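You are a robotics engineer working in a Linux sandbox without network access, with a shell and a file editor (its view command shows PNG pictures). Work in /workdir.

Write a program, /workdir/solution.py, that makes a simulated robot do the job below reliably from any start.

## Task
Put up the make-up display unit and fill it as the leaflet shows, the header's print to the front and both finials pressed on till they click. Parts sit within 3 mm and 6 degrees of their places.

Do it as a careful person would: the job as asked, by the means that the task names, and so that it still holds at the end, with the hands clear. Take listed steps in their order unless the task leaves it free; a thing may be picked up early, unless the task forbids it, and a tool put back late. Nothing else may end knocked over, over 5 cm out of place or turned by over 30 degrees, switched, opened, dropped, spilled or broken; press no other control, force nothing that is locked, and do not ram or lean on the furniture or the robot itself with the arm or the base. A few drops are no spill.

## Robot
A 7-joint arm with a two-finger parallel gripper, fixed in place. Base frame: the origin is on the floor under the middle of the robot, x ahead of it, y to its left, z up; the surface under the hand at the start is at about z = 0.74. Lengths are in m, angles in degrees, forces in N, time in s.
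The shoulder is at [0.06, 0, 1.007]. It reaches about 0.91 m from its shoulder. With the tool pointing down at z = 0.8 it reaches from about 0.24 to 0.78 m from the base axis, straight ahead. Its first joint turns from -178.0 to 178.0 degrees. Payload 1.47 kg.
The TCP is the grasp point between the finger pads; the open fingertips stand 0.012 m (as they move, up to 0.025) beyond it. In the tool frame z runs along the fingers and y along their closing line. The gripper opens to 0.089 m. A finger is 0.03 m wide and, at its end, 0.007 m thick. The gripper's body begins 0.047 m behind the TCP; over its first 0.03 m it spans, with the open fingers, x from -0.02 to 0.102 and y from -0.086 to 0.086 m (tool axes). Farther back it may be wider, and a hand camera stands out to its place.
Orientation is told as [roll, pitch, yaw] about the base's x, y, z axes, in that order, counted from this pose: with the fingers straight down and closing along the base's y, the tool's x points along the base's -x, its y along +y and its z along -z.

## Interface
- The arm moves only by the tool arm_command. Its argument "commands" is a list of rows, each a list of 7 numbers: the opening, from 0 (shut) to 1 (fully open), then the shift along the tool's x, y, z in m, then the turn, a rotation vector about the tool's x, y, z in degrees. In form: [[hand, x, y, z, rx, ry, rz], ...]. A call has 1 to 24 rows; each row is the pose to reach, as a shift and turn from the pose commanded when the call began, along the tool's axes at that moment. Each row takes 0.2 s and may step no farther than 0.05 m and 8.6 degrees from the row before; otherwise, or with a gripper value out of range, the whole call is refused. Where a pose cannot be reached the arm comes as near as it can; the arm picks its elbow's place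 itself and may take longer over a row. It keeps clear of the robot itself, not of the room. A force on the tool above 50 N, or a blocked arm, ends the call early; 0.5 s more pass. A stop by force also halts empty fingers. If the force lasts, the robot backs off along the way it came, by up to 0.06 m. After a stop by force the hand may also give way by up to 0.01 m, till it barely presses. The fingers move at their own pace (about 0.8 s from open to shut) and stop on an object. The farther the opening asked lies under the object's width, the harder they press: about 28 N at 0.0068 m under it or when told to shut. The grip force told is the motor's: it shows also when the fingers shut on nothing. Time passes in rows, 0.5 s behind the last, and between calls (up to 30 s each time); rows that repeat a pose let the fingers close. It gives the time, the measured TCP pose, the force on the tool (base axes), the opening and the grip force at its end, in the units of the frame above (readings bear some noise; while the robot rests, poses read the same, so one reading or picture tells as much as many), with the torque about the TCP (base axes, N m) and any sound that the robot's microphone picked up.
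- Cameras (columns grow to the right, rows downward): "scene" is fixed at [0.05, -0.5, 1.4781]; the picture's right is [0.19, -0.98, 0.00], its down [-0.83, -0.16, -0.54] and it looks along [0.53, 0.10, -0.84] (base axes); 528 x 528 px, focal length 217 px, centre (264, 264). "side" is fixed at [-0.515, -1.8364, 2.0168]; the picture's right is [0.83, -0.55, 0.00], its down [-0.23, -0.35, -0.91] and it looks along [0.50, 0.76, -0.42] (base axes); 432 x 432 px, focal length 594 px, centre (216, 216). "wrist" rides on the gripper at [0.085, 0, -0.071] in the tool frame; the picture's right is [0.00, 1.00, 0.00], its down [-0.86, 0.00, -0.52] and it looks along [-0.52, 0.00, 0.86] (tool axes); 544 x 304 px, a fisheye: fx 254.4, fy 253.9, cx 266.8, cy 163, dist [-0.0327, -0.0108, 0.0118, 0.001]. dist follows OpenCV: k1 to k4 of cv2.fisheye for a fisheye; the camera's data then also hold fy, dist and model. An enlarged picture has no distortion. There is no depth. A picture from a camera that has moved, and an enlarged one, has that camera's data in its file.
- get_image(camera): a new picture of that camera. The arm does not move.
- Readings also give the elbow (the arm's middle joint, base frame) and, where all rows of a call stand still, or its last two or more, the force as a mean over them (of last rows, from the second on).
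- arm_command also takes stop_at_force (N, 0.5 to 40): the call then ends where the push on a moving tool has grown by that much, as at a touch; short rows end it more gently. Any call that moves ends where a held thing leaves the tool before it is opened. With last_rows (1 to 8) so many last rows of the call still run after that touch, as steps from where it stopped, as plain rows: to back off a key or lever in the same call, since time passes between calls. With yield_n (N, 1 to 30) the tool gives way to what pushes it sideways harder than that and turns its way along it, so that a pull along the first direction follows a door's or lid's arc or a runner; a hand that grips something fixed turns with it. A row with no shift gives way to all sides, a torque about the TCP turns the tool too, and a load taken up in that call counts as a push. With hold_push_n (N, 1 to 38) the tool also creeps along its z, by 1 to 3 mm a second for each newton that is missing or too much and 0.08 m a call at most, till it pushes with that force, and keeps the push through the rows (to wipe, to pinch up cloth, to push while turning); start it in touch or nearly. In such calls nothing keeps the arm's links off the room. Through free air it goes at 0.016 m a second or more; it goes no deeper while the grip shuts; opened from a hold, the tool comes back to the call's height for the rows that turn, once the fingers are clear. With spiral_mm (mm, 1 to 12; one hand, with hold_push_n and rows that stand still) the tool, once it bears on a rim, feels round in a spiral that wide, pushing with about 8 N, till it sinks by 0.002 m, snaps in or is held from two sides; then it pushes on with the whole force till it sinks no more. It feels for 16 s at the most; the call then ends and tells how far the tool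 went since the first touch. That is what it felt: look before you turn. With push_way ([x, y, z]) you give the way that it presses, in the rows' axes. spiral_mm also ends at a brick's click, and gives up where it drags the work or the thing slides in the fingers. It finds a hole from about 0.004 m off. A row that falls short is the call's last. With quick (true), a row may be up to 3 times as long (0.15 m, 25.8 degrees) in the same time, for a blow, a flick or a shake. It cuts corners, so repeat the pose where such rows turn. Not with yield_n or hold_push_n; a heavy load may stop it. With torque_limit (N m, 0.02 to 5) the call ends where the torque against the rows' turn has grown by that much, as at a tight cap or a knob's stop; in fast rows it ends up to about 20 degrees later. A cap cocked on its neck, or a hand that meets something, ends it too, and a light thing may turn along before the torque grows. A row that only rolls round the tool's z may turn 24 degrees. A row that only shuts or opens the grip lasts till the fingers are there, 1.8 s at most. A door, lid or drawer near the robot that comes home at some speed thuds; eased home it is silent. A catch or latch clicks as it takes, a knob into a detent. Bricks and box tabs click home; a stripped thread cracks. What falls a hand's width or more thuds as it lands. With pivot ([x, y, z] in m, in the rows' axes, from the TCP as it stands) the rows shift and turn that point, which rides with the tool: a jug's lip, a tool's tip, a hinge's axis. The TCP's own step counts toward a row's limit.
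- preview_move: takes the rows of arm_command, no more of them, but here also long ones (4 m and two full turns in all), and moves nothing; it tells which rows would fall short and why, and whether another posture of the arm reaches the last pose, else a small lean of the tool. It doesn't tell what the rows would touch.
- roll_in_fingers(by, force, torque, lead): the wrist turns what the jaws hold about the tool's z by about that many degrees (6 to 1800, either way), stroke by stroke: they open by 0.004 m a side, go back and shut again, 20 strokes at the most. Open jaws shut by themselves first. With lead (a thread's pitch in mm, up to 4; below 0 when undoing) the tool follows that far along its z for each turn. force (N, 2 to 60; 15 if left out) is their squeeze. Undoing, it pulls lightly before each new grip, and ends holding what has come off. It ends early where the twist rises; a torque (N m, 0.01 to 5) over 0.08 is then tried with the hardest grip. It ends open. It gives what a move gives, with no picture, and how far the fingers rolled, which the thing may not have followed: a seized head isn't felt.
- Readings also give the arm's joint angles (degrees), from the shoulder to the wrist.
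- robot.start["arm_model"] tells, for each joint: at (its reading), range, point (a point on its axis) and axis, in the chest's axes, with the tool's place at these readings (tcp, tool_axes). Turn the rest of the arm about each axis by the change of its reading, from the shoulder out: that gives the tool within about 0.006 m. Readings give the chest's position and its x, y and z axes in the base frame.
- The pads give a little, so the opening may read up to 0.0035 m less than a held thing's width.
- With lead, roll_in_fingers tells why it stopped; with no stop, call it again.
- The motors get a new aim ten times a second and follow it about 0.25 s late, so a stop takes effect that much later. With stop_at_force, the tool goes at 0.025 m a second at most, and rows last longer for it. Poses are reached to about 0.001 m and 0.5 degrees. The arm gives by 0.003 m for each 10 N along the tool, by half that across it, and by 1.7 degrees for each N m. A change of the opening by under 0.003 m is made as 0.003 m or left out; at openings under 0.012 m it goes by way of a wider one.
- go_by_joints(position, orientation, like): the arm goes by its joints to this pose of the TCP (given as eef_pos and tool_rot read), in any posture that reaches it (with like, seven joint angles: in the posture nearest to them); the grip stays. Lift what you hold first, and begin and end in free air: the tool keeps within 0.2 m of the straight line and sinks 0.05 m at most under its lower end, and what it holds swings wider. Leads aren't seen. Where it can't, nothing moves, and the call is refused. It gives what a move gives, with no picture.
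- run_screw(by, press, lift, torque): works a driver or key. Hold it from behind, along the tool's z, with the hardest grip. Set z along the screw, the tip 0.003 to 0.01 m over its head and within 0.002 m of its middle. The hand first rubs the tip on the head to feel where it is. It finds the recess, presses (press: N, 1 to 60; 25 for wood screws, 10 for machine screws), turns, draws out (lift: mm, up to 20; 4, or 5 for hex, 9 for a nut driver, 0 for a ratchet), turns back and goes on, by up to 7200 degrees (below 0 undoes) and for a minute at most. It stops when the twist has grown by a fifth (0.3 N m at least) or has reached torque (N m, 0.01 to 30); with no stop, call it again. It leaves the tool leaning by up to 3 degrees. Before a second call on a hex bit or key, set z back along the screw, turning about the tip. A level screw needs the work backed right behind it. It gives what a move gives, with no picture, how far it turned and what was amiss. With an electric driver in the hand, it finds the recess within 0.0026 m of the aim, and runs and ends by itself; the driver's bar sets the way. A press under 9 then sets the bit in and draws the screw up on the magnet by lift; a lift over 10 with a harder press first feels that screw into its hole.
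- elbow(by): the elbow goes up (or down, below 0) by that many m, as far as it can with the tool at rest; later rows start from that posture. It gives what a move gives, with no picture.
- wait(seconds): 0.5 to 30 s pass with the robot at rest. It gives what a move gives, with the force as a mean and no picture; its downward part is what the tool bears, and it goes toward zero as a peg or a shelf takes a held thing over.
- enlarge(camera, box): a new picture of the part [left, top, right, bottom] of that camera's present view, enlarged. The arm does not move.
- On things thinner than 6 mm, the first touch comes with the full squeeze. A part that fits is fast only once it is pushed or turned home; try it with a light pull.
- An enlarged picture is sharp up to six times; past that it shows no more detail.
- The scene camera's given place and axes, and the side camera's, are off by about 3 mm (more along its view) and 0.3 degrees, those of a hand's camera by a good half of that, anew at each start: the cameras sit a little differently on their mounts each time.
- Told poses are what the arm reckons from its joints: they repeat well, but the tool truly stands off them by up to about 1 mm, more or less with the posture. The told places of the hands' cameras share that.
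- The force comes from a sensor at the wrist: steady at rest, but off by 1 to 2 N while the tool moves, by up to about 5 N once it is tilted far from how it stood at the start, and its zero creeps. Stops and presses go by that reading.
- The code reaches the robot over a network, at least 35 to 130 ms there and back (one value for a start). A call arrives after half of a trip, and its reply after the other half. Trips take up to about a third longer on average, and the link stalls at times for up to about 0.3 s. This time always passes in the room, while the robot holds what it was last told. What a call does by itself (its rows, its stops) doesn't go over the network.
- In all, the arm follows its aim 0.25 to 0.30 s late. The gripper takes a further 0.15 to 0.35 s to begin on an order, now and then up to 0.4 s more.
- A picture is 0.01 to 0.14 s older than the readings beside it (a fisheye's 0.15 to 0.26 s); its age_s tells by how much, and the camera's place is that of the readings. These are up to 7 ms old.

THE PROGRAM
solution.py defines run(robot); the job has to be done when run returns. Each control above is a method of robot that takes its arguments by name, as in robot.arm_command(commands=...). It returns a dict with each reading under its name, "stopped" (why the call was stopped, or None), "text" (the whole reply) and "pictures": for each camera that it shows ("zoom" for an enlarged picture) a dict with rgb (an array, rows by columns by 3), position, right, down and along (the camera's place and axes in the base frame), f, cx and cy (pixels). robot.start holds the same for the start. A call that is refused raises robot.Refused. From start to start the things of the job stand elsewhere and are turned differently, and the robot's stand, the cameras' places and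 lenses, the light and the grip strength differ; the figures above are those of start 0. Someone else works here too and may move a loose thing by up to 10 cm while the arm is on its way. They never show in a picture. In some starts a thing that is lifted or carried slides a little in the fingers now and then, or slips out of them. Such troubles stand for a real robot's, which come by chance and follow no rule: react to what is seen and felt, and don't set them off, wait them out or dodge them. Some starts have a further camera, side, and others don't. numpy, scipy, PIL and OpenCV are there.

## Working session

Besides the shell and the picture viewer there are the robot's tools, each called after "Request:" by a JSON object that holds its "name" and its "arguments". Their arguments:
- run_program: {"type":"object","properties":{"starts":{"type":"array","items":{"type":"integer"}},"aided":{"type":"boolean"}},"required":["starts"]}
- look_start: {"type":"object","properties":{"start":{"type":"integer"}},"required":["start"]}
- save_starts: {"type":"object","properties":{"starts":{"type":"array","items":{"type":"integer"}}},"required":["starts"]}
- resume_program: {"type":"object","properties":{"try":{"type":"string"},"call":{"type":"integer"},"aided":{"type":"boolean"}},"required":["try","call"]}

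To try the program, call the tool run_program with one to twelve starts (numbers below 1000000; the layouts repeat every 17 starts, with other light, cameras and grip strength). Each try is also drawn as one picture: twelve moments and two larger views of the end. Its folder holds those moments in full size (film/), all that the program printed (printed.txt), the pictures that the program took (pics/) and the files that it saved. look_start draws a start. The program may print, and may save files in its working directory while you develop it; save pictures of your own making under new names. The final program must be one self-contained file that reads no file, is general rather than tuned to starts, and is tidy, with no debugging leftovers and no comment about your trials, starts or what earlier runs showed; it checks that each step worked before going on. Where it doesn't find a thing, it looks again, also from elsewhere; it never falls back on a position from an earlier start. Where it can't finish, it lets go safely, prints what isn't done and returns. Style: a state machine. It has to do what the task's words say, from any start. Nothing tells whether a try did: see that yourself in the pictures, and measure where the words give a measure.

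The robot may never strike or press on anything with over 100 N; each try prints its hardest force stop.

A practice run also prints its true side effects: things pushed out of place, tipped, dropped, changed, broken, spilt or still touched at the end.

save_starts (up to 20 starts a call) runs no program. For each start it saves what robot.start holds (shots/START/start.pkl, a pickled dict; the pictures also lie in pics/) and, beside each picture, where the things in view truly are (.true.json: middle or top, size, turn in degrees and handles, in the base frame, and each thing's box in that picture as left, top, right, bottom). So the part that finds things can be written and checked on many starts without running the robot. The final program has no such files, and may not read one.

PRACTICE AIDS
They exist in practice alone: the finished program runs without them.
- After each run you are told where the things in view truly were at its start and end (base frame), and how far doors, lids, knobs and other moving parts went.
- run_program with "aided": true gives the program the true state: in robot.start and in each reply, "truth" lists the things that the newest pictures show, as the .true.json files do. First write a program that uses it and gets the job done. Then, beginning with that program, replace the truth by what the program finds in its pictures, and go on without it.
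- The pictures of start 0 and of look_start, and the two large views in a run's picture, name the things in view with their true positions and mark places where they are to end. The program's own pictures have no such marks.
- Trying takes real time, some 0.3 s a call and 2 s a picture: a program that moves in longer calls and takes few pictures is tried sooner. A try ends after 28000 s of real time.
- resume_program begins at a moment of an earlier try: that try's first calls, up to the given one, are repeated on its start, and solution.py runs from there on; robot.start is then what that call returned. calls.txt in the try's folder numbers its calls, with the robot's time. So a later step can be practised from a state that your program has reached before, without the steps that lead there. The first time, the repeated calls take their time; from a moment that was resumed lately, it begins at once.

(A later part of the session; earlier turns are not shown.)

View /workdir/v/a.png

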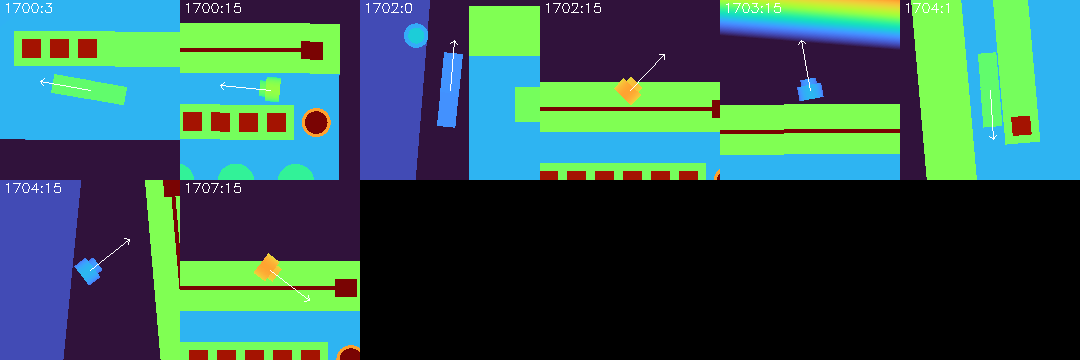

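```bash
cd /workdir && ls && wc -l src/*.py && cat build.sh && cat dev/trace.py && cat dev/rec.py
```

```text
__pycache__
build.sh
crop.py
dev
lg.sh
pics
runs
shots
solution.py
src
start0
sv
tr.sh
truth_all.txt
v
   101 src/10_geometry.py
   164 src/20_shapes.py
   134 src/25_parts.py
   253 src/30_view.py
   366 src/40_find.py
   288 src/45_scene.py
   194 src/50_reach.py
   206 src/55_plan.py
   139 src/60_arm.py
   461 src/70_job.py
  2306 total
#!/bin/sh
# usage: build.sh [extra dev files]
cd /workdir; cat src/*.py > solution.py; for f in "$@"; do printf '\n\n' >> solution.py; cat "$f" >> solution.py; done; python3 -m py_compile solution.py
import os as _os
_os.makedirs('dbg',exist_ok=True)
def _desc(P): return f'{(place_of(P)*1000).round(1)} tilt {angle_between(P[:3,2],Z):.1f} yaw {bearing(P[:3,0]):.1f}'
def _overlay(view,things,others=()):
    im=view.rgb.copy()
    for t in things:
        idx=visible_outline(view,t,[o for o in list(things)+list(others) if o.name!=t.name])
        if not len(idx): continue
        m=match_edges(view,t,idx,0.001)
        for p,s,o,px in zip(view.project(m.points),m.strength,m.offsets,m.pixel):
            cv2.circle(im,tuple(int(round(x*16)) for x in p),16,(0,255,0) if s>0.3 and abs(o)<max(0.0005,px) else (255,0,0),-1,cv2.LINE_AA,4)
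    return im
def _save(job,tag,im): cv2.imwrite(f'dbg/{job.arm.robot.n:04d}_{tag.replace(" ","_")}.jpg',im[...,::-1],[cv2.IMWRITE_JPEG_QUALITY,88])
def _pack(sc): return ({n:(t.kind,t.pose,t.paint,t.shape is HOLDER_MAT) for n,t in sc.things.items()},sc.table,sc.heap)
def _snap(job):
    m=job.move
    return dict(scene=_pack(job.scene),grey=job.scene.grey,mount=job.arm.mount,grip=job.arm.grip,opening=job.arm.opening,tool=job.arm.tool,width=job.arm.width,
        move=m and dict(thing=(m.thing.name,m.thing.kind,m.thing.pose,m.thing.paint),hold=tuple(m.hold),pick=m.pick,place=m.place,seat=m.seat and m.seat.name))
def _wrap_state(name):
    f=getattr(Job,name)
    def g(self):
        note(f'== {name} after #{self.arm.robot.n} '+(self.move.thing.name if self.move else ''))
        _pickle.dump(_snap(self),open(f'dbg/{self.arm.robot.n:04d}_{name}.pkl','wb')); t0=_time.process_time()
        try: r=f(self)
        except Trouble as e: note('!! TROUBLE',e); raise
        if name=='choose' and self.move:
            m=self.move; note(f'   plan {m.thing.name} -> {m.seat and m.seat.name} mark {m.mark:.1f} lean {m.hold.lean} w {m.hold.width} grip {(place_of(m.hold.grip)*1000).round(0)} q7 {posture(m.pick).angles[6]:.0f}/{posture(m.place).angles[6]:.0f} cpu {_time.process_time()-t0:.1f}')
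        if name=='survey':
            d=inverse(CAMERA_MOUNT)@self.arm.mount; note('   mount',(place_of(d)*1000).round(2),turn_of(d).round(2),'cpu %.0f'%(_time.process_time()-t0),'missing',[t.name for t in self.scene.missing()])
            for t in self.scene.besides(): note('    ',t.name,_desc(t.pose))
        return r
    setattr(Job,name,g)
for _s in State:
    if _s is not State.DONE: _wrap_state(_s.name.lower())
_locate=Job.locate
def locate(self,thing,view,*a,**k):
    held=[] if self.arm.grip is None else [self.held]; new=thing
    try: new=_locate(self,thing,view,*a,**k); return new
    finally:
        o=self.scene.besides(thing.name)+held; r=fit(new,[view],o,0.001,(.01,)*6)
        note(f'   locate {thing.name} {_desc(new.pose)} moved {((new.middle-thing.middle)*1000).round(1)} share {r.share:.2f}/{r.weakest:.2f}/{r.amount:.0f}')
        _save(self,thing.name,_overlay(view,[new]+held,o))
Job.locate=locate
_lah=Job.look_at_held
def look_at_held(self,view):
    g=self.arm.grip; _lah(self,view); t=self.move.thing.at(view.tool@inverse(self.arm.grip)); r=fit(t,[view],[],0.001,(.01,)*6)
    d=inverse(self.arm.grip)@g; note(f'   held foot shift {((place_of(inverse(self.arm.grip))-place_of(inverse(g)))*1000).round(2)} turn {turn_of(d).round(2)} share {r.share:.2f}/{r.weakest:.2f}/{r.amount:.0f}')
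    if not self.move.seat: _save(self,'held',_overlay(view,[t]))
Job.look_at_held=look_at_held
_vinit=View.__init__
def _vi(self,picture,opening,mount): _vinit(self,picture,opening,mount); self.picture=picture
View.__init__=_vi
_recog=Scene.recognise; _nrec=[0]
def recognise(self,views):
    _nrec[0]+=1; _pickle.dump(dict(pics=[v.picture for v in views],mount=inverse(views[0].tool)@views[0].told,scene=_pack(self)),open(f'dbg/survey{_nrec[0]}.pk','wb')); _recog(self,views)
Scene.recognise=recognise
_ps=paint_seen
_watch=Job.watch
def watch(self,radius):
    global paint_seen
    out=[]
    def ps(t,c,o):
        r=_ps(t,c,o)
        if r[1]>0.15 and r[0]<0.3:
            f=fit(t,[c[0].view],o,0.002,(1,)*6); out.append(f'{t.name} {r[0]:.2f}/{r[1]:.2f} e{f.share:.2f}/{f.amount:.0f}')
        return r
    paint_seen=ps
    try: _watch(self,radius)
    finally:
        paint_seen=_ps
        if out: note('   watch low:','; '.join(out))
Job.watch=watch
import time as _time, pickle as _pickle, traceback as _tb
_log=open('log.txt','w')
def note(*a): print(*a,file=_log,flush=True)
np.set_printoptions(precision=4,suppress=True,linewidth=220)
class _Rec:
    def __init__(s,r): s._r=r; s.start=r.start; s.Refused=r.Refused; s.n=0; s.truth={}
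    def __getattr__(s,name):
        def call(**kw):
            s.n+=1
            try: r=getattr(s._r,name)(**kw)
            except s.Refused as e: note(f'#{s.n} {name} REFUSED {e}'); raise
            if name in('get_image','enlarge'): note(f'#{s.n} {name} {kw.get("box","")}')
            else:
                o={k:v for k,v in kw.items() if k not in('commands','like')}
                if 'commands' in kw: o['n']=len(kw['commands']); o['last']=np.round(kw['commands'][-1],4).tolist()
                extra=[l for l in r['text'].split('\n') if not l.startswith(('t:','eef_pos','tool_rot','wrist_force','moment','gripper_','joint angles','elbow','chest'))]
                if 'heard' in r['text']: note('   SOUND',[l for l in r['text'].split('\n') if 'heard' in l])
                note(f'#{s.n} {name} {o} -> t{r["t"]} p{r["eef_pos"]} r{r["tool_rot"]} F{r["wrist_force"]} w{r["gripper_width"]} q{[round(x) for x in r["joint angles"]]} stop={r["stopped"]} | {" ".join(extra)}')
            return r
        return call
_run=run
def run(robot):
    try: _run(_Rec(robot))
    except Exception: note(_tb.format_exc()); print('EXC',_tb.format_exc()[-300:])
```

```bash
cd /workdir && cat src/70_job.py
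```

```text
# -------------------------------------------------------------------- the job

# Where the camera stands for the survey and what it looks at.
SURVEY = [((0.47, -0.42), (0.51, -0.42)), ((0.42, -0.20), (0.45, -0.20)), ((0.55, -0.05), (0.55, -0.05)),
          ((0.43, 0.17), (0.45, 0.17)), ((0.47, 0.42), (0.51, 0.40)), ((0.66, 0.44), (0.66, 0.36)),
          ((0.78, 0.14), (0.66, 0.17)), ((0.78, -0.14), (0.62, -0.14)), ((0.71, -0.38), (0.61, -0.37))]
SURVEY_HEIGHT, OVER_ALL = 1.15, 1.035
OVER_LOOSE = TABLE_Z + 0.105  # the empty hand passes over loose things wherever they may have been put
CALIBRATION = [(1.02, -110), (0.93, -110), (0.93, -40), (0.93, 40), (0.93, 110), (1.02, 110)]  # height, twist
HOVER = 0.005  # of a part's foot over the mouth of its seat
LIGHT_TOUCH, TOUCH, PRESS_FORCE = 3.0, 6.0, 42.0
HOME = 3.5 * MM  # how far over its seat's floor a part may seem to stop
HOPS = (0, 1, -1, 0.5, -0.5, 2, -2, 0, 1.5, -1.5)  # where a corner of the header tries for its groove (mm)
HEAP_DOUBTS = (0, 0.012, 0.025, 0.04)  # how far the hand may go into the cloth's outline if it has to
MOST_SETBACKS, MOST_LOOKS, MOST_ALARMS, MOST_TROUBLES = 7, 3, 2, 25


class State(Enum):
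    START = auto()
    SURVEY = auto()
    CHOOSE = auto()
    APPROACH = auto()
    GRASP = auto()
    CARRY = auto()
    ALIGN = auto()
    THREAD = auto()
    INSERT = auto()
    SET_DOWN = auto()
    RELEASE = auto()
    PRESS = auto()
    RECOVER = auto()
    PUT_BACK = auto()
    FINISH = auto()
    DONE = auto()


class Job:
    """Each state has the method of its name, which does its work and gives the next state."""

    def __init__(self, robot):
        self.arm, self.scene = Arm(robot), Scene()
        self.move = None  # what is being done
        self.surveyed = False  # nothing was touched since the last survey
        self.clicked = set()  # the seats whose finials are fast
        self.setbacks, self.alarms = Counter(), Counter()  # by the things' names
        self.troubles = 0

    def run(self):
        state = State.START
        while state is not State.DONE:
            try:
                state = getattr(self, state.name.lower())()
            except (Trouble, self.arm.robot.Refused) as trouble:
                print(f"{state.name.lower()}: {trouble}")
                self.troubles += 1
                if self.move:
                    self.setbacks[self.move.thing.name] += 1
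                state = State.DONE if state is State.FINISH else State.RECOVER

    # ---- states

    def start(self):
        tool = self.arm.tool
        self.arm.rows(shifted(tool, np.outer(np.arange(1, 9) / 8, Z) * max(CLEAR_HEIGHT - tool[2, 3], 0)))
        return State.SURVEY

    def survey(self):
        scene, views = self.scene, []
        for attempt in range(MOST_LOOKS):
            views = views[-2 * len(SURVEY):] + self.look_around(attempt)
            if "base" not in scene.things:
                self.calibrate(views)
            scene.recognise(views)
            if all(self.setbacks[thing.name] >= MOST_SETBACKS for thing in scene.missing()):
                break
        for thing in scene.missing():
            self.setbacks[thing.name] = MOST_SETBACKS
        self.surveyed = True
        return State.CHOOSE if "base" in scene.things else State.FINISH

    def choose(self):
        scene = self.scene
        for seat in self.unclicked():
            self.move = plan_pressing(scene, seat)
            if self.move and self.setbacks[self.move.thing.name] < MOST_SETBACKS:
                self.surveyed = False
                return State.PRESS
        self.move = None
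        empty = [seat for seat in SEATS if not scene.occupant(seat)]
        if any(seat.kind == "header" for seat in empty):  # the finials would shut its grooves
            empty = [seat for seat in empty if seat.kind != "finial"]
        placed = [scene.occupant(seat) for seat in SEATS]
        loose = [t for t in scene.besides()
                 if t.kind in PURCHASES and t not in placed and self.setbacks[t.name] < MOST_SETBACKS]
        for step in sorted({seat.step for seat in empty}):
            pairs = [(thing, seat) for seat in empty if seat.step == step and scene.carriers(seat)
                     for thing in loose if (thing.kind, thing.paint) == (seat.kind, seat.paint)]
            self.move = self.plan(pairs, loose)
            if self.move:
                self.surveyed = False
                return State.APPROACH
            if pairs and not self.surveyed:
                return State.SURVEY
        return State.FINISH if self.surveyed else State.SURVEY

    def approach(self):
        arm, move = self.arm, self.move
        self.travel(approach(move.pick, LOOK_HEIGHT), opening_for(move.hold))
        self.watch(0.4)
        for _ in range(MOST_LOOKS):
            old = self.scene.things[move.thing.name]
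            thing = self.locate(old, arm.close_view(old.corners, 25), loose=True)
            if abs(thing.tilt - old.tilt) > 4 or apart(old.pose, thing.pose)[1] > 15:
                self.setbacks[thing.name] += 1
                return State.CHOOSE
            self.move = move = move._replace(thing=thing, pick=thing.pose @ inverse(old.pose) @ move.pick)
            height = arm.tool[2, 3] - move.pick[2, 3]
            if height < 2 * LOOK_HEIGHT and apart(old.pose, thing.pose)[0] < 3 * MM:
                break
            self.check_room(move.pick)
            arm.go(approach(move.pick, height), approach(move.pick, LOOK_HEIGHT), step=0.03, rest=2)
        return State.GRASP

    def grasp(self):
        arm, (thing, hold, pick, *_) = self.arm, self.move
        top = thing.corners[:, 2].max() - pick[2, 3] + fingertip(arm.opening)
        above = approach(pick, min(top + 0.012, arm.tool[2, 3] - pick[2, 3]))
        arm.go(approach(pick, arm.tool[2, 3] - pick[2, 3]), above, step=0.02)
        if arm.feel([above, pick], TOUCH, 0.005):
            raise Trouble(f"the hand met something on its way down to the {thing.name}")
        off = inverse(pick) @ arm.tool
        arm.open_to(0)
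        if not self.has(hold):
            arm.open_to(opening_for(hold))
            raise Trouble(f"the fingers didn't close on the {thing.name}")
        self.arm.grip = hold.grip @ pose(place_of(off) * [1, 0, 1]) @ turn(turn_of(off) * Y)
        del self.scene.things[thing.name]
        return State.CARRY

    def carry(self):
        arm, seat = self.arm, self.move.seat
        arm.go(shifted(arm.tool, 0.025 * Z), step=0.008)
        self.check_hold()
        self.travel(shifted(self.goal(), ((seat.depth if seat else 0) + HOVER) * Z))
        self.watch(0.2)
        return State.ALIGN if seat else State.SET_DOWN

    def align(self):
        arm, seat = self.arm, self.move.seat
        for look in range(2 * MOST_LOOKS):
            if not self.look_at_seat() and look == 1:
                arm.go(shifted(arm.tool, LOOK_HEIGHT * Z), step=0.012, rest=2)
                self.look_at_seat()
            hover = shifted(self.goal(), (seat.depth + HOVER) * Z)
            distance, angle = apart(self.held.pose, arm.within_reach(hover) @ inverse(arm.grip))
            if distance < 1.5 * MM and angle < 0.7:
                return State.THREAD if seat.kind == "header" else State.INSERT
            self.check_room(self.goal())
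            arm.go(shifted(hover, max(arm.tool[2, 3] - hover[2, 3], HOVER) * Z), step=0.012)
            if arm.feel([hover], TOUCH, 0.005, rest=2):
                arm.go(shifted(arm.tool, 0.02 * Z), step=0.012, rest=2)
        raise Trouble(f"the {self.move.thing.name} didn't come to rest over its seat")

    def thread(self):
        """Leads the header's corners into the grooves one after the other.

        The posts rock in their sockets and would follow a corner that rubs on
        them, so a corner that doesn't go in is lifted before it tries again.
        """
        arm, half = self.arm, self.move.thing.shape.halves[0, 0]
        mouth = shifted(self.seat_pose(), self.move.seat.depth * Z)
        side = np.sign(mouth[:3, 0] @ (SHOULDER - posture(arm.tool).wrist))

        def tool_at(outward, first, second):
            """From how far the first corner is pushed outward, and each corner's (across, up), in mm."""
            corner, other = np.array([side * half, 0, 0]), np.array([-side * half, 0, 0])
            shift, reach = np.array([side * outward, *first]) * MM, np.array([side * outward, *second]) * MM
            tilt = swing(other - corner, other + reach - corner - shift)
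            return mouth @ shifted(turned_about(np.eye(4), corner, tilt), shift) @ arm.grip

        def lower(high, low):
            for hop in HOPS:
                arm.go(high(hop), step=0.004)
                if not arm.feel([low(hop)], LIGHT_TOUCH, 0.0012):
                    return hop
                arm.go(high(hop), step=0.004)
            raise Trouble("the header doesn't find the grooves")

        found = lower(lambda hop: tool_at(-2.5, (hop, 4), (0, 17)), lambda hop: tool_at(-2.5, (hop, -8), (0, 5)))
        lower(lambda hop: tool_at(1.5, (found, -8), (hop, 5)), lambda hop: tool_at(1.5, (found, -8), (hop, -8)))
        return State.INSERT

    def insert(self):
        arm, seat, goal = self.arm, self.move.seat, self.goal()
        height, clicks = arm.tool[2, 3] - goal[2, 3], arm.clicks
        arm.feel([shifted(goal, (height - MM) * Z), shifted(goal, -HOME * Z)], TOUCH, 0.002)
        if arm.tool[2, 3] - goal[2, 3] > HOME:
            arm.worm_down(12)
        if arm.clicks > clicks:
            self.clicked.add(seat.name)
        if arm.tool[2, 3] - goal[2, 3] < HOME:
            return State.RELEASE
        self.setbacks[self.move.thing.name] += 1
        arm.go(shifted(arm.tool, (goal[2, 3] + seat.depth + 2 * HOVER - arm.tool[2, 3]) * Z), step=0.008, rest=2)
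        if self.setbacks[self.move.thing.name] % 3 == 0:
            raise Trouble(f"the {self.move.thing.name} doesn't go into its seat")
        return State.ALIGN

    def set_down(self):
        arm = self.arm
        self.look_at_held(arm.close_view(self.held.corners))
        goal = self.goal()
        self.check_room(goal)
        arm.go(shifted(goal, (arm.tool[2, 3] - goal[2, 3]) * Z), step=0.02)
        touched = (arm.feel([shifted(goal, 8 * MM * Z)], TOUCH, 0.005)
                   or arm.feel([shifted(goal, -4 * MM * Z)], LIGHT_TOUCH, 0.0015))
        if not touched or arm.tool[2, 3] - goal[2, 3] > 4 * MM:
            raise Trouble(f"the {self.move.thing.name} didn't meet the ground where it should")
        return State.RELEASE

    def release(self):
        arm, move = self.arm, self.move
        self.check_hold()
        self.scene.put(self.held)
        self.arm.grip = None
        arm.open_to(opening_for(move.hold))
        thing = self.scene.things[move.thing.name]
        rise = thing.corners[:, 2].max() - arm.tool[2, 3] + fingertip(arm.opening) + 0.015
        arm.go(shifted(arm.tool, max(rise, 0.03) * Z), step=0.012, rest=2)
        self.locate(thing, arm.close_view(thing.corners, 25), [self.seat_pose()] if move.seat else [], loose=True)
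        if not (move.seat and self.scene.occupant(move.seat)):
            self.setbacks[thing.name] += 1
        return State.CHOOSE

    def press(self):
        """Presses a finial on with the tips of the shut fingers."""
        arm, (thing, hold, _, tool, seat, _) = self.arm, self.move
        self.travel(shifted(tool, 0.02 * Z), 0.035)
        for post in self.scene.carriers(seat):
            self.locate(post, arm.close_view(post.corners))
        tool = self.seat_pose() @ hold.grip
        arm.open_to(0)
        arm.go(shifted(tool, 0.02 * Z), shifted(tool, 2 * HOME * Z), step=0.008)
        if arm.press(PRESS_FORCE):
            self.clicked.add(seat.name)
        else:
            self.setbacks[thing.name] += 2
        arm.go(shifted(tool, 0.03 * Z), step=0.008)
        return State.CHOOSE

    def recover(self):
        if self.arm.grip is not None and self.has(self.move.hold):
            return State.PUT_BACK
        self.arm.grip = self.move = None
        return State.SURVEY if self.troubles < MOST_TROUBLES else State.FINISH

    def put_back(self):
        """Returns the held thing to where it was taken; if that fails, it is lowered where it is."""
        arm, move = self.arm, self.move
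        try:
            self.travel(shifted(move.pick, 0.03 * Z))
            self.look_at_held(arm.close_view(self.held.corners))
            back = move.pick @ inverse(move.hold.grip) @ arm.grip
            arm.go(shifted(back, (arm.tool[2, 3] - back[2, 3]) * Z), shifted(back, 0.03 * Z), step=0.02)
        except (Trouble, arm.robot.Refused) as trouble:
            print(f"put_back: {trouble}")
        if self.has(move.hold):
            arm.feel([shifted(arm.tool, (TABLE_Z - self.held.corners[:, 2].min() - HOME) * Z)], LIGHT_TOUCH, 0.002)
            self.scene.put(self.held)
        self.arm.grip = None
        arm.open_to(opening_for(move.hold))
        return State.RECOVER

    def finish(self):
        undone = [seat.name for seat in SEATS if "base" not in self.scene.things or not self.scene.occupant(seat)]
        undone += [f"{seat.name} (no click)" for seat in self.unclicked()] if "base" in self.scene.things else []
        print("Not in place: " + ", ".join(undone) if undone else "The display unit is up and filled.")
        self.fly(self.survey_poses(0)[2])
        return State.DONE

    # ---- planning

    def plan(self, pairs, loose):
        """The next move for one of these things and seats: into the seat, else a step on the way to it."""
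        things = [thing for thing in dict(pairs) if thing.kind != "header"]
        for scene in map(self.scene.with_heap_lower, HEAP_DOUBTS):
            moves = []
            for thing, seat in pairs:
                moves += filter(None, [plan_seating(scene, thing, seat)])
                if moves and moves[-1].mark > ROOMY:
                    break
            if all(move.mark < FAIR - 2 * self.setbacks[move.thing.name] for move in moves):
                moves += filter(None, (plan_standing(scene, thing) for thing in things))
            moves = moves or [move for thing in things if thing.tilt > 10 and (move := plan_laying(scene, thing))]
            if moves:
                return max(moves, key=lambda move: move.mark + 3 * (move.seat is not None))
        return next(filter(None, (plan_clearing(self.scene, thing, loose) for thing in dict(pairs))), None)

    def unclicked(self):
        return [seat for seat in SEATS
                if seat.kind == "finial" and self.scene.occupant(seat) and seat.name not in self.clicked]

    def seat_pose(self):
        move = self.move
        frame = self.scene.seat_pose(move.seat)
        if frame is None:
            raise Trouble(f"what carries the {move.seat.name} isn't in place")
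        return turned_like(move.thing.shape, frame, move.place @ inverse(move.hold.grip))

    def goal(self):
        """The tool's pose when the held thing is where it is going. A slight tilt is left as it is."""
        move = self.move
        frame = self.seat_pose() if move.seat else move.place @ inverse(move.hold.grip)
        tilt = swing(frame[:3, 2], self.held.pose[:3, 2])
        if np.linalg.norm(tilt) < 0.6 and apart(frame, self.held.pose)[0] < 0.12:
            frame = pose(place_of(frame), (turn(tilt) @ frame)[:3, :3])
        return frame @ self.arm.grip

    def check_room(self, tool):
        relief = Relief(self.scene.with_heap_lower(HEAP_DOUBTS[-1]), self.move.thing.name)
        if relief.lack(tool[None], hand_around(self.move.hold), [(0, 0)]).max() > 0:
            raise Trouble(f"there is no room for the hand at the {self.move.thing.name}")

    # ---- moving

    @property
    def held(self):
        return self.move.thing.at(self.arm.tool @ inverse(self.arm.grip))

    def has(self, hold):
        return max(hold.width - 4.5 * MM, 0.3 * MM) < self.arm.width < hold.width + 3 * MM

    def check_hold(self):
        if not self.has(self.move.hold):
            raise Trouble(f"the {self.move.thing.name} slipped out of the fingers")

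    def travel(self, goal, opening=None):
        """Takes the hand, and what it holds, over everything to a pose straight above the goal."""
        arm = self.arm
        points = hand_points(round(arm.width, 3), round(arm.width if opening is None else opening, 3))
        if self.arm.grip is not None:
            points = np.vstack([points, apply(inverse(self.arm.grip), surface(self.move.thing.shape))])
        path = Relief(self.scene).route(arm.tool, goal, points[::2], OVER_LOOSE if self.arm.grip is None else TABLE_Z)
        if path is None:
            raise Trouble("the arm has no free way there")
        if apart(arm.tool, path[0])[0] > 0.005:
            arm.go(path[0], step=0.03)
        arm.keep_elbow_up()
        arm.opening = arm.opening if opening is None else opening
        arm.go(*path[1:], rest=2)

    def fly(self, goal):
        """Takes the empty hand to a pose high over the table."""
        arm = self.arm
        if arm.tool[2, 3] > OVER_ALL and arm.width > 0.08 and arm.jump(goal):
            return
        try:
            self.travel(goal, FULL_OPENING)
        except Trouble:
            arm.withdraw()
            arm.open_to(FULL_OPENING)
            if arm.tool[2, 3] < OVER_ALL or not arm.jump(goal):
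                raise

    # ---- looking

    @staticmethod
    def survey_poses(attempt):
        """Later attempts look from a little to the side."""
        aside = 0.05 * (0, 1, -1)[attempt]
        poses = [looking([x - abs(aside) * (x > 0.6), y + aside, SURVEY_HEIGHT], [*target, TABLE_Z + 0.02],
                         0.3 * bearing(np.array([x, y]))) for (x, y), target in SURVEY]
        return [p for p in poses if reachable(p)]

    def look_around(self, attempt):
        poses, views = self.survey_poses(attempt), []
        first = int(apart(self.arm.tool, np.array(poses))[0].argmin())
        for tool in poses[first:] + poses[:first]:
            self.fly(tool)
            views += [self.arm.wide_view(), self.arm.close_view()]
        return views

    def calibrate(self, views):
        """Finds the base and, from pictures of it, the camera's true place on the hand."""
        arm, base = self.arm, self.scene.find_base(views)
        if base:
            close = []
            for height, twist in CALIBRATION:
                place = np.r_[base.middle[:2], height]
                self.travel(shifted(leaning(np.zeros(3), bearing(place - SHOULDER) + 180 + twist), place))
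                close.append(arm.close_view(base.corners))
            base, arm.mount = calibrate(base, close, arm.mount)
            self.scene.put(base)
            for view in views:
                view.mount_at(arm.mount)

    def watch(self, radius):
        """Checks that the things in sight around the hand still are where they were."""
        view = self.arm.wide_view()
        colours = [Colours(view, self.scene.grey)]
        for thing in self.scene.besides():
            if (thing.kind == "leaflet" or self.alarms[thing.name] >= MOST_ALARMS
                    or np.linalg.norm(thing.middle - place_of(view.tool)) > radius):
                continue
            others = self.hiding(thing)
            share, seen = paint_seen(thing, colours, others)
            if seen > 0.15 and share < 0.12:
                result = fit(thing, [view], others, 0.002, (1, 1, 1, 1, 1, 1))
                if result.amount > 15 and result.share < GOOD_FIT:
                    self.alarms[thing.name] += 1
                    raise Trouble(f"the {thing.name} isn't where it was")

    def hiding(self, thing):
        """All that may stand between the camera and a thing."""
        return [t for t in self.scene.besides() + ([] if self.arm.grip is None else [self.held]) if t.name != thing.name]

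    def locate(self, thing, view, alternatives=(), loose=False):
        """Brings a thing's pose up to date from a close picture, unless that shows too little of it."""
        others, results = self.hiding(thing), []
        for frame, reach in product([thing.pose, *alternatives], (0.002, 0.005)):
            flat = thing.at(frame).tilt < 1.5
            results.append(fit(thing.at(levelled(frame) if flat else frame), [view], others, reach,
                               (3, 3, 0.5, 0.2, 0.2, 3) if flat else (3, 3, 1, 2, 2, 3)))
        result = first_or_better(results)
        if results[0].amount < IN_SIGHT:
            return thing
        if loose and thing.kind != "header" and not convincing(result, CLEAR_FIT):
            result = reconsider(result, [Colours(view, self.scene.grey)], others, self.scene)
            result = result._replace(thing=self.scene.settled(result.thing, [view]))
        if not convincing(result, SURE_FIT if loose else GOOD_FIT):
            raise Trouble(f"the {thing.name} isn't where it was")
        self.scene.put(result.thing)
        return result.thing

    def look_at_held(self, view):
        """Brings the grip up to date; tells whether the picture allowed that."""
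        self.check_hold()
        thing = self.move.thing.at(view.tool @ inverse(self.arm.grip))
        result = fit_held(thing, view, self.hiding(thing))
        if result:
            self.arm.grip = inverse(result.thing.pose) @ view.tool
        return result is not None

    def look_at_seat(self):
        """Sees the held part and what carries its seat in the same picture.

        The header hides the posts.
        """
        seat, held = self.move.seat, self.held
        mouth = held.at(shifted(self.goal() @ inverse(self.arm.grip), seat.depth * Z))
        view = self.arm.close_view(np.vstack([held.corners, mouth.corners]), 20)
        seen = self.look_at_held(view)
        for carrier in self.scene.carriers(seat) if seat.kind != "header" else ():
            self.locate(carrier, view)
        return seen


def run(robot):
    Job(robot).run()
```

```bash
cd /workdir && cat src/10_geometry.py src/20_shapes.py src/25_parts.py
```

```text
"""Puts up the make-up display unit and fills it as the leaflet shows.

Every thing on the table has a shape model. Things are found by colour in
several pictures of the wrist camera and placed exactly by fitting the model's
edges. Grasps and routes are planned against those models, and a state machine
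takes the parts through the leaflet's steps, checking each one by eye.
"""
from collections import Counter, namedtuple
from copy import copy
from enum import Enum, auto
from functools import lru_cache
from itertools import product

import cv2
import numpy as np
from scipy import ndimage
from scipy.spatial.transform import Rotation

# ------------------------------------------------------------------ geometry
# Poses are 4 x 4 matrices, lengths are in m, angles in degrees.

MM = 0.001
X, Y, Z = np.eye(3)


def unit(v):
    v = np.asarray(v, float)
    return v / np.maximum(np.linalg.norm(v, axis=-1, keepdims=True), 1e-12)


def dot(a, b):
    return np.sum(a * b, axis=-1)


def pose(place=(0, 0, 0), axes=None):
    place = np.asarray(place, float)
    axes = np.eye(3) if axes is None else np.asarray(axes, float)
    out = np.zeros(np.broadcast_shapes(place.shape[:-1], axes.shape[:-2]) + (4, 4))
    out[..., :3, :3], out[..., :3, 3], out[..., 3, 3] = axes, place, 1
    return out


def turn(vector):
    """The pose that turns by a rotation vector."""
    return pose(axes=Rotation.from_rotvec(vector, degrees=True).as_matrix())


def turn_of(frame):
    return Rotation.from_matrix(frame[..., :3, :3]).as_rotvec(degrees=True)


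def inverse(frame):
    axes = np.swapaxes(frame[..., :3, :3], -1, -2)
    return pose(-np.einsum("...ij,...j->...i", axes, frame[..., :3, 3]), axes)


def apply(frame, points):
    """Points (n, 3) carried by one pose, or by each of several."""
    return points @ np.swapaxes(frame[..., :3, :3], -1, -2) + frame[..., None, :3, 3]


def place_of(frame):
    return frame[..., :3, 3]


def shifted(frame, by):
    return pose(by) @ frame


def turned_about(frame, point, vector):
    return pose(point) @ turn(vector) @ pose(-point) @ frame


def heading(angle):
    angle = np.radians(angle)
    return np.stack([np.cos(angle), np.sin(angle), 0 * angle], axis=-1)


def bearing(v):
    return np.degrees(np.arctan2(v[..., 1], v[..., 0]))


def angle_between(a, b):
    return np.degrees(np.arccos(np.clip(dot(unit(a), unit(b)), -1, 1)))


def swing(a, b):
    """The shortest turn that takes direction a to direction b."""
    return unit(np.cross(a, b)) * angle_between(a, b)[..., None]


def apart(a, b):
    """How far two poses lie apart: (distance, angle)."""
    return (np.linalg.norm(place_of(a) - place_of(b), axis=-1),
            np.linalg.norm(turn_of(inverse(a) @ b), axis=-1))


def spread(half, step):
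    """Evenly spread values inside -half..half, about one step apart."""
    count = max(1, int(round(2 * half / step + 0.01)))
    return ((np.arange(count) + 0.5) / count * 2 - 1) * half


# -------------------------------------------------------------------- shapes

Solid = namedtuple("Solid", "centre half round bevel paint")
Skin = namedtuple("Skin", "points normals paints")
OWN = "own"  # stands for the paint that tells one thing of a kind from the others


def corners(solid):
    flat = heading(np.arange(0, 360, 30))[:, :2] if solid.round else [[1, 1], [1, -1], [-1, -1], [-1, 1]]
    return solid.centre + solid.half * np.vstack([np.c_[flat, np.full(len(flat), z)] for z in (-1, 1)])


class Shape:
    """Solids and edges of a thing, given in mm. Its origin is mid-foot, z is up."""

    def __init__(self, kind, step, symmetry):
        self.kind, self.step = kind, step * MM
        self.symmetry = symmetry  # equal turns about z; 0 for a round thing
        self.solids, self.tubes, self._edges = [], [], []

    def _edge(self, points, tangents, first, second, bevel, weight):
        """Edge points with the normals of the two faces that meet there."""
        self._edges.append(np.hstack([
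            np.broadcast_to(a, (len(points), np.shape(a)[-1]))
            for a in (points, tangents, first, second, [bevel * MM], [weight])]))

    def line(self, middle, tangent, half, first, second, bevel=0.0, weight=1.0):
        points = np.multiply(middle, MM) + spread(half * MM, self.step)[:, None] * tangent
        self._edge(points, tangent, first, second, bevel, weight)

    def ring(self, centre, radius, first, second, bevel=0.0, weight=1.0):
        """A level circle; the faces' normals are given as (outward, upward)."""
        out = heading(spread(180, np.degrees(self.step / (abs(radius) * MM))))
        self._edge((np.array(centre) + radius * out) * MM, np.cross(Z, out),
                   unit(first[0] * out + first[1] * Z), unit(second[0] * out + second[1] * Z),
                   bevel, weight)

    def frame(self, centre, size, first, second, bevel=0.0, weight=1.0, corner=1.5):
        """A level rectangle; the faces' normals are given as (outward, upward)."""
        for i, along in ((0, Y), (1, X)):
            for out in (np.eye(3)[i], -np.eye(3)[i]):
                self.line(np.array(centre) + out * size[i] / 2, along, size[1 - i] / 2 - corner,
                          unit(first[0] * out + first[1] * Z), unit(second[0] * out + second[1] * Z),
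                          bevel, weight)

    def solid(self, size, span, paint=None, at=(0, 0), bevel=0.0, round=False):
        self.solids.append(Solid(np.array([*at, np.mean(span)]) * MM,
                                 np.array([*size, span[1] - span[0]]) * MM / 2,
                                 round, bevel * MM, paint))

    def box(self, size, span, paint, at=(0, 0), bevel=0.5, corner=None, top=1.0, foot=0.5):
        corner = bevel if corner is None else corner
        self.solid(size, span, paint, at, corner)
        for sx in (-1, 1):
            for sy in (-1, 1):
                self.line([at[0] + sx * size[0] / 2, at[1] + sy * size[1] / 2, np.mean(span)], Z,
                          (span[1] - span[0]) / 2 - bevel - 0.5, sx * X, sy * Y, corner)
        for z, up, weight in ((span[1], 1, top), (span[0], -1, foot)):
            if weight:
                self.frame([*at, z], size, (1, 0), (0, up), bevel, weight, corner + 1)

    def cylinder(self, diameter, span, paint, bevel=0.5, top=1.0, foot=0.5):
        self.solid((diameter, diameter), span, paint, bevel=bevel, round=True)
        half = (span[1] - span[0]) / 2 - bevel
        self.tubes.append((diameter / 2 * MM, np.mean(span) * MM + spread(half * MM, self.step)))
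        for z, up, weight in ((span[1], 1, top), (span[0], -1, foot)):
            if weight:
                self.ring([0, 0, z], diameter / 2, (1, 0), (0, up), bevel, weight)

    def done(self):
        self.edges = np.vstack(self._edges) if self._edges else np.zeros((0, 14))
        self.centres = np.array([s.centre for s in self.solids])
        self.halves = np.array([s.half for s in self.solids])
        self.rounds = np.array([s.round for s in self.solids])
        self.bevels = np.array([s.bevel for s in self.solids])
        low, high = (self.centres - self.halves).min(0), (self.centres + self.halves).max(0)
        self.middle, self.radius = (low + high) / 2, np.linalg.norm(high - low) / 2
        self.height = high[2]
        self.corners = np.vstack([corners(s) for s in self.solids])
        self.skin = self._skin() if self._edges else None
        return self

    def _skin(self):
        """Patches of the surface: their middles, normals and paints.

        The normals' lengths go with the areas, so that a view sums them to about 1.
        """
        rng, parts = np.random.default_rng(0), []
        step = max(self.radius / 10, 5.5 * MM)
        for s in self.solids:
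            ticks = [spread(h, step) for h in s.half]
            for i in (2,) if s.round else range(3):
                for sign in (-1, 1):
                    grid = np.stack(np.meshgrid(*ticks[:i], sign * s.half[i], *ticks[i + 1:]), -1).reshape(-1, 3)
                    grid += rng.uniform(-1, 1, grid.shape) * s.half / [len(t) for t in ticks] * (np.arange(3) != i)
                    area = 4 * np.prod(s.half) / s.half[i] / len(grid)
                    grid = grid[np.hypot(*grid.T[:2]) < s.half[0]] if s.round else grid
                    parts.append((s.centre + grid, np.tile(sign * area * np.eye(3)[i], (len(grid), 1)), s.paint))
            for z in ticks[2] if s.round else ():
                out = heading(spread(180, 36) + rng.uniform(0, 36))
                area = 4 * np.pi * s.half[0] * s.half[2] / len(out) / len(ticks[2])
                parts.append((s.centre + s.half[0] * out + z * Z, area * out, s.paint))
        points, normals = (np.vstack([p[i] for p in parts]) for i in (0, 1))
        paints = np.array([p[2] or "" for p in parts for _ in p[0]])
        bare = self.distance(points + unit(normals) * 0.3 * MM) > 0
        return Skin(points[bare], 4 * normals[bare] / np.linalg.norm(normals[bare], axis=1).sum(), paints[bare])

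    def outline(self, eye):
        """Edge points as seen from eye (own axes): points, tangents, weights."""
        points, tangents, first, second = np.split(self.edges[:, :12], 4, axis=1)
        bevel, weight = self.edges[:, 12:13], self.edges[:, 13]
        sight = unit(eye - points)
        facing = np.stack([dot(first, sight), dot(second, sight)])
        crease = facing.min(0) > 0
        diagonal = unit(first + second)
        across = unit(np.cross(tangents, sight))
        across *= np.sign(dot(across, diagonal))[:, None]
        points = points + bevel * (np.where(crease[:, None], diagonal, across) - first - second)
        soft = crease & (dot(first, second) < 0.99)
        weight = weight * (facing.max(0) > 0.08)
        weight = np.where(soft, weight * (facing.min(0) > 0.15) * 0.5 / (1 + bevel[:, 0] / MM), weight)
        parts = [(points, tangents, weight)]
        for radius, heights in self.tubes:
            off = np.hypot(*eye[:2])
            for side in (-1, 1):
                out = heading(bearing(eye) + side * np.degrees(np.arccos(radius / max(off, radius))))
                parts.append((radius * out + heights[:, None] * Z, np.tile(Z, (len(heights), 1)),
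                              np.full(len(heights), float(off > 0.15 * abs(eye[2])))))
        return [np.concatenate(column) for column in zip(*parts)]

    def first_hit(self, start, way, grow=0.0):
        """At what multiple of its way each ray (own axes) meets the shape; inf if it doesn't."""
        start, way = np.broadcast_arrays(start - self.centres[:, None], way + 1e-9)
        half = self.halves[:, None] + grow
        a, b = (-half - start) / way, (half - start) / way
        enter, leave = np.minimum(a, b), np.maximum(a, b)
        if self.rounds.any():
            k = self.rounds
            start, way = start[k][..., :2], way[k][..., :2]
            mid = -dot(start, way) / dot(way, way)
            nearest = start + mid[..., None] * way
            room = (half[k][..., 0] ** 2 - dot(nearest, nearest)) / dot(way, way)
            reach = np.where(room > 0, np.sqrt(np.abs(room)), -1.0)
            enter[k, :, :2], leave[k, :, :2] = (mid - reach)[..., None], (mid + reach)[..., None]
        enter, leave = enter.max(-1), leave.min(-1)
        return np.where((enter < leave) & (leave > 0), enter, np.inf).min(0)

    def blocks(self, eye, points, grow):
        """Which points (own axes) this shape hides from the eye."""
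        return self.first_hit(eye, points - eye, grow) < 1

    def distance(self, points):
        """Distance of points (own axes) from the shape; below 0 inside it."""
        best = np.full(points.shape[:-1], np.inf, points.dtype)
        for s in self.solids:
            d = np.abs(points - s.centre.astype(points.dtype))
            if s.round:
                d = np.stack([np.hypot(d[..., 0], d[..., 1]), d[..., 2]], -1)
            d -= (s.half[1:] if s.round else s.half).astype(points.dtype)
            outside = np.maximum(d, 0)
            best = np.minimum(best, np.sqrt(dot(outside, outside)) + np.minimum(d.max(-1), 0))
        return best


# ------------------------------------------------ the unit and what goes with it
# On the base, x runs from left to right as seen from the front, y to the back.

TABLE_Z = 0.74
TRAY_TOP, BAR_TOP, RAIL_TOP, POST_TOP, PIN_TOP, MAT_TOP = 24, 46, 32, 135, 141, 8
RAIL_SLOT = (0, -4)
POCKETS = [(x, 0) for x in (-70, -42, -14, 14, 42, 70)]
BOTTLE_WELLS = [(-110, -4), (110, -4)]
POT_WELLS = [(x, -64) for x in (-90, -30, 30, 90)]
SOCKETS = [(-105, 68), (105, 68)]
POST_HOLDERS, HEADER_STAND = [(-100, 25), (100, 25)], (0, 97)  # on one of the mats
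OUT, IN, UP = (1, 0), (-1, 0), (0, 1)


def base_shape():
    s = Shape("base", 6, 1)
    s.box((266, 50), (0, BAR_TOP), "black", at=(0, 70), bevel=0.7, corner=3)
    s.box((266, 140), (0, TRAY_TOP), "white", at=(0, -25), corner=5)
    for wells, radius in ((POT_WELLS, 19.3), (BOTTLE_WELLS, 15.3)):
        for well in wells:
            s.ring([*well, TRAY_TOP], radius, IN, UP)
    s.frame([*RAIL_SLOT, TRAY_TOP], (176.6, 36.6), IN, UP)
    for socket in SOCKETS:
        s.frame([*socket, BAR_TOP], (23.4, 19.4), IN, UP)
    return s.done()


def rail_shape():
    s = Shape("rail", 4, 2)
    s.box((174.8, 35), (0, RAIL_TOP), "brass", bevel=0.6, corner=1.5)
    for pocket in POCKETS:
        s.frame([*pocket, RAIL_TOP], (20.7, 20.7), IN, UP)
    return s.done()


def lipstick_shape():
    s = Shape("lipstick", 3, 4)
    s.box((19, 19), (34, 74), OWN, bevel=1.5, foot=0)
    s.box((18.5, 18.5), (0, 34), "black", bevel=0.6, top=0)
    for z in (31, 35):
        s.frame([0, 0, z], (18.8, 18.8), OUT, OUT, weight=0.5, corner=2)
    return s.done()


def bottle_shape():
    s = Shape("bottle", 3, 0)
    s.cylinder(29, (0, 57.7), OWN, bevel=4.7, foot=0)
    s.ring([0, 0, 0], 14.5, OUT, (0, -1), 2, 0.5)
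    s.cylinder(22.6, (57.7, 88), "black", bevel=2.3, foot=0)
    s.ring([0, 0, 60.6], 11.3, OUT, OUT, weight=0.5)
    return s.done()


def pot_shape():
    s = Shape("pot", 3, 0)
    s.cylinder(37, (12, 25), OWN, bevel=1.4, foot=0)
    s.cylinder(36.7, (0, 12), "black", bevel=1, top=0)
    s.ring([0, 0, 12], 18.4, OUT, OUT, weight=0.5)
    return s.done()


def post_shape():
    s = Shape("post", 3, 2)
    s.solid((22, 18), (0, POST_TOP), "brass")
    s.frame([0, 0, 0], (22, 18), OUT, (0, -1), 0.5, 0.5)
    for sx in (-1, 1):
        for sy in (-1, 1):
            s.line([sx * 11, sy * 9, POST_TOP / 2], Z, 66, sx * X, sy * Y, 0.5)
            s.line([sx * 11, sy * 2.7, 87], Z, 46, sx * X, -sy * Y, 0.3, 0.5)
            s.line([sx * 11, sy * 5.9, POST_TOP], Y, 2.4, sx * X, Z, 0.4, 2)
            s.line([sx * 8, sy * 2.7, POST_TOP], X, 2.4, -sy * Y, Z, 0.3, 2)
        s.line([0, sx * 9, POST_TOP], X, 10, sx * Y, Z, 0.4, 2)
        s.line([sx * 5, 0, POST_TOP], Y, 2.4, sx * X, Z, 0.3)
    s.cylinder(6, (POST_TOP, PIN_TOP), None, bevel=1.2, foot=0)
    return s.done()


def header_shape():
    """The print is on the face that looks along -y."""
    s = Shape("header", 4, 1)
    s.box((197.6, 4), (0, 100), "card", bevel=0.3)
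    return s.done()


def finial_shape():
    s = Shape("finial", 2.5, 0)
    s.cylinder(24.5, (0, 14.4), "spot", bevel=0.3, top=0)
    s.solid((16, 16), (14.4, 20.5), "spot", round=True)
    s.ring([0, 0, 14.4], 12.25, OUT, (0.76, 0.65))
    s.ring([0, 0, 19.5], 7.9, (0.76, 0.65), (0.25, 1), weight=0.6)
    return s.done()


def mat_shape(with_holders):
    """One of the two mats carries the holders of the posts and the header."""
    s = Shape("mat", 10, 1 if with_holders else 2)
    s.box((270, 230), (0, MAT_TOP), "mat", bevel=1, corner=2)
    if with_holders:
        s.solid((207, 15), (MAT_TOP, 30), at=HEADER_STAND)
        for holder in POST_HOLDERS:
            s.solid((31, 27), (MAT_TOP, 18), at=holder)
    return s.done()


def leaflet_shape():
    s = Shape("leaflet", 12, 1)
    s.box((420, 1), (0, 297), "print", bevel=0)
    return s.done()


SHAPES = {s.kind: s for s in (base_shape(), rail_shape(), lipstick_shape(), bottle_shape(), pot_shape(),
                              post_shape(), header_shape(), finial_shape(), mat_shape(False),
                              leaflet_shape())}
HOLDER_MAT = mat_shape(True)

# The leaflet's steps. A seat gives the part, what carries it, where its mouth is and how deep it goes.
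Seat = namedtuple("Seat", "name step kind paint carrier mouth depth")


def seats(step, kind, paints, carrier, places, top, depth):
    sides = ("left", "right") if len(places) == 2 else ("",) * len(places)
    return [Seat(f"{paint or side} {kind}".strip(), step, kind, paint, carrier, np.array([*place, top]) * MM,
                 depth * MM) for paint, side, place in zip(paints, sides, places)]


SEATS = (seats(2, "rail", [None], "base", [RAIL_SLOT], TRAY_TOP, 11)
         + seats(3, "lipstick", ["beige", "pink", "orange", "red", "purple", "brown"], "rail", POCKETS, RAIL_TOP, 24)
         + seats(4, "bottle", ["light", "dark"], "base", BOTTLE_WELLS, TRAY_TOP, 11)
         + seats(5, "pot", ["pink", "gold", "teal", "purple"], "base", POT_WELLS, TRAY_TOP, 11)
         + seats(6, "post", [None] * 2, "base", SOCKETS, BAR_TOP, 33)
         + seats(7, "header", [None], "posts", [(0, 0)], POST_TOP, 100)
         + seats(8, "finial", [None] * 2, "post", [(0, 0)] * 2, PIN_TOP, PIN_TOP - POST_TOP))
```

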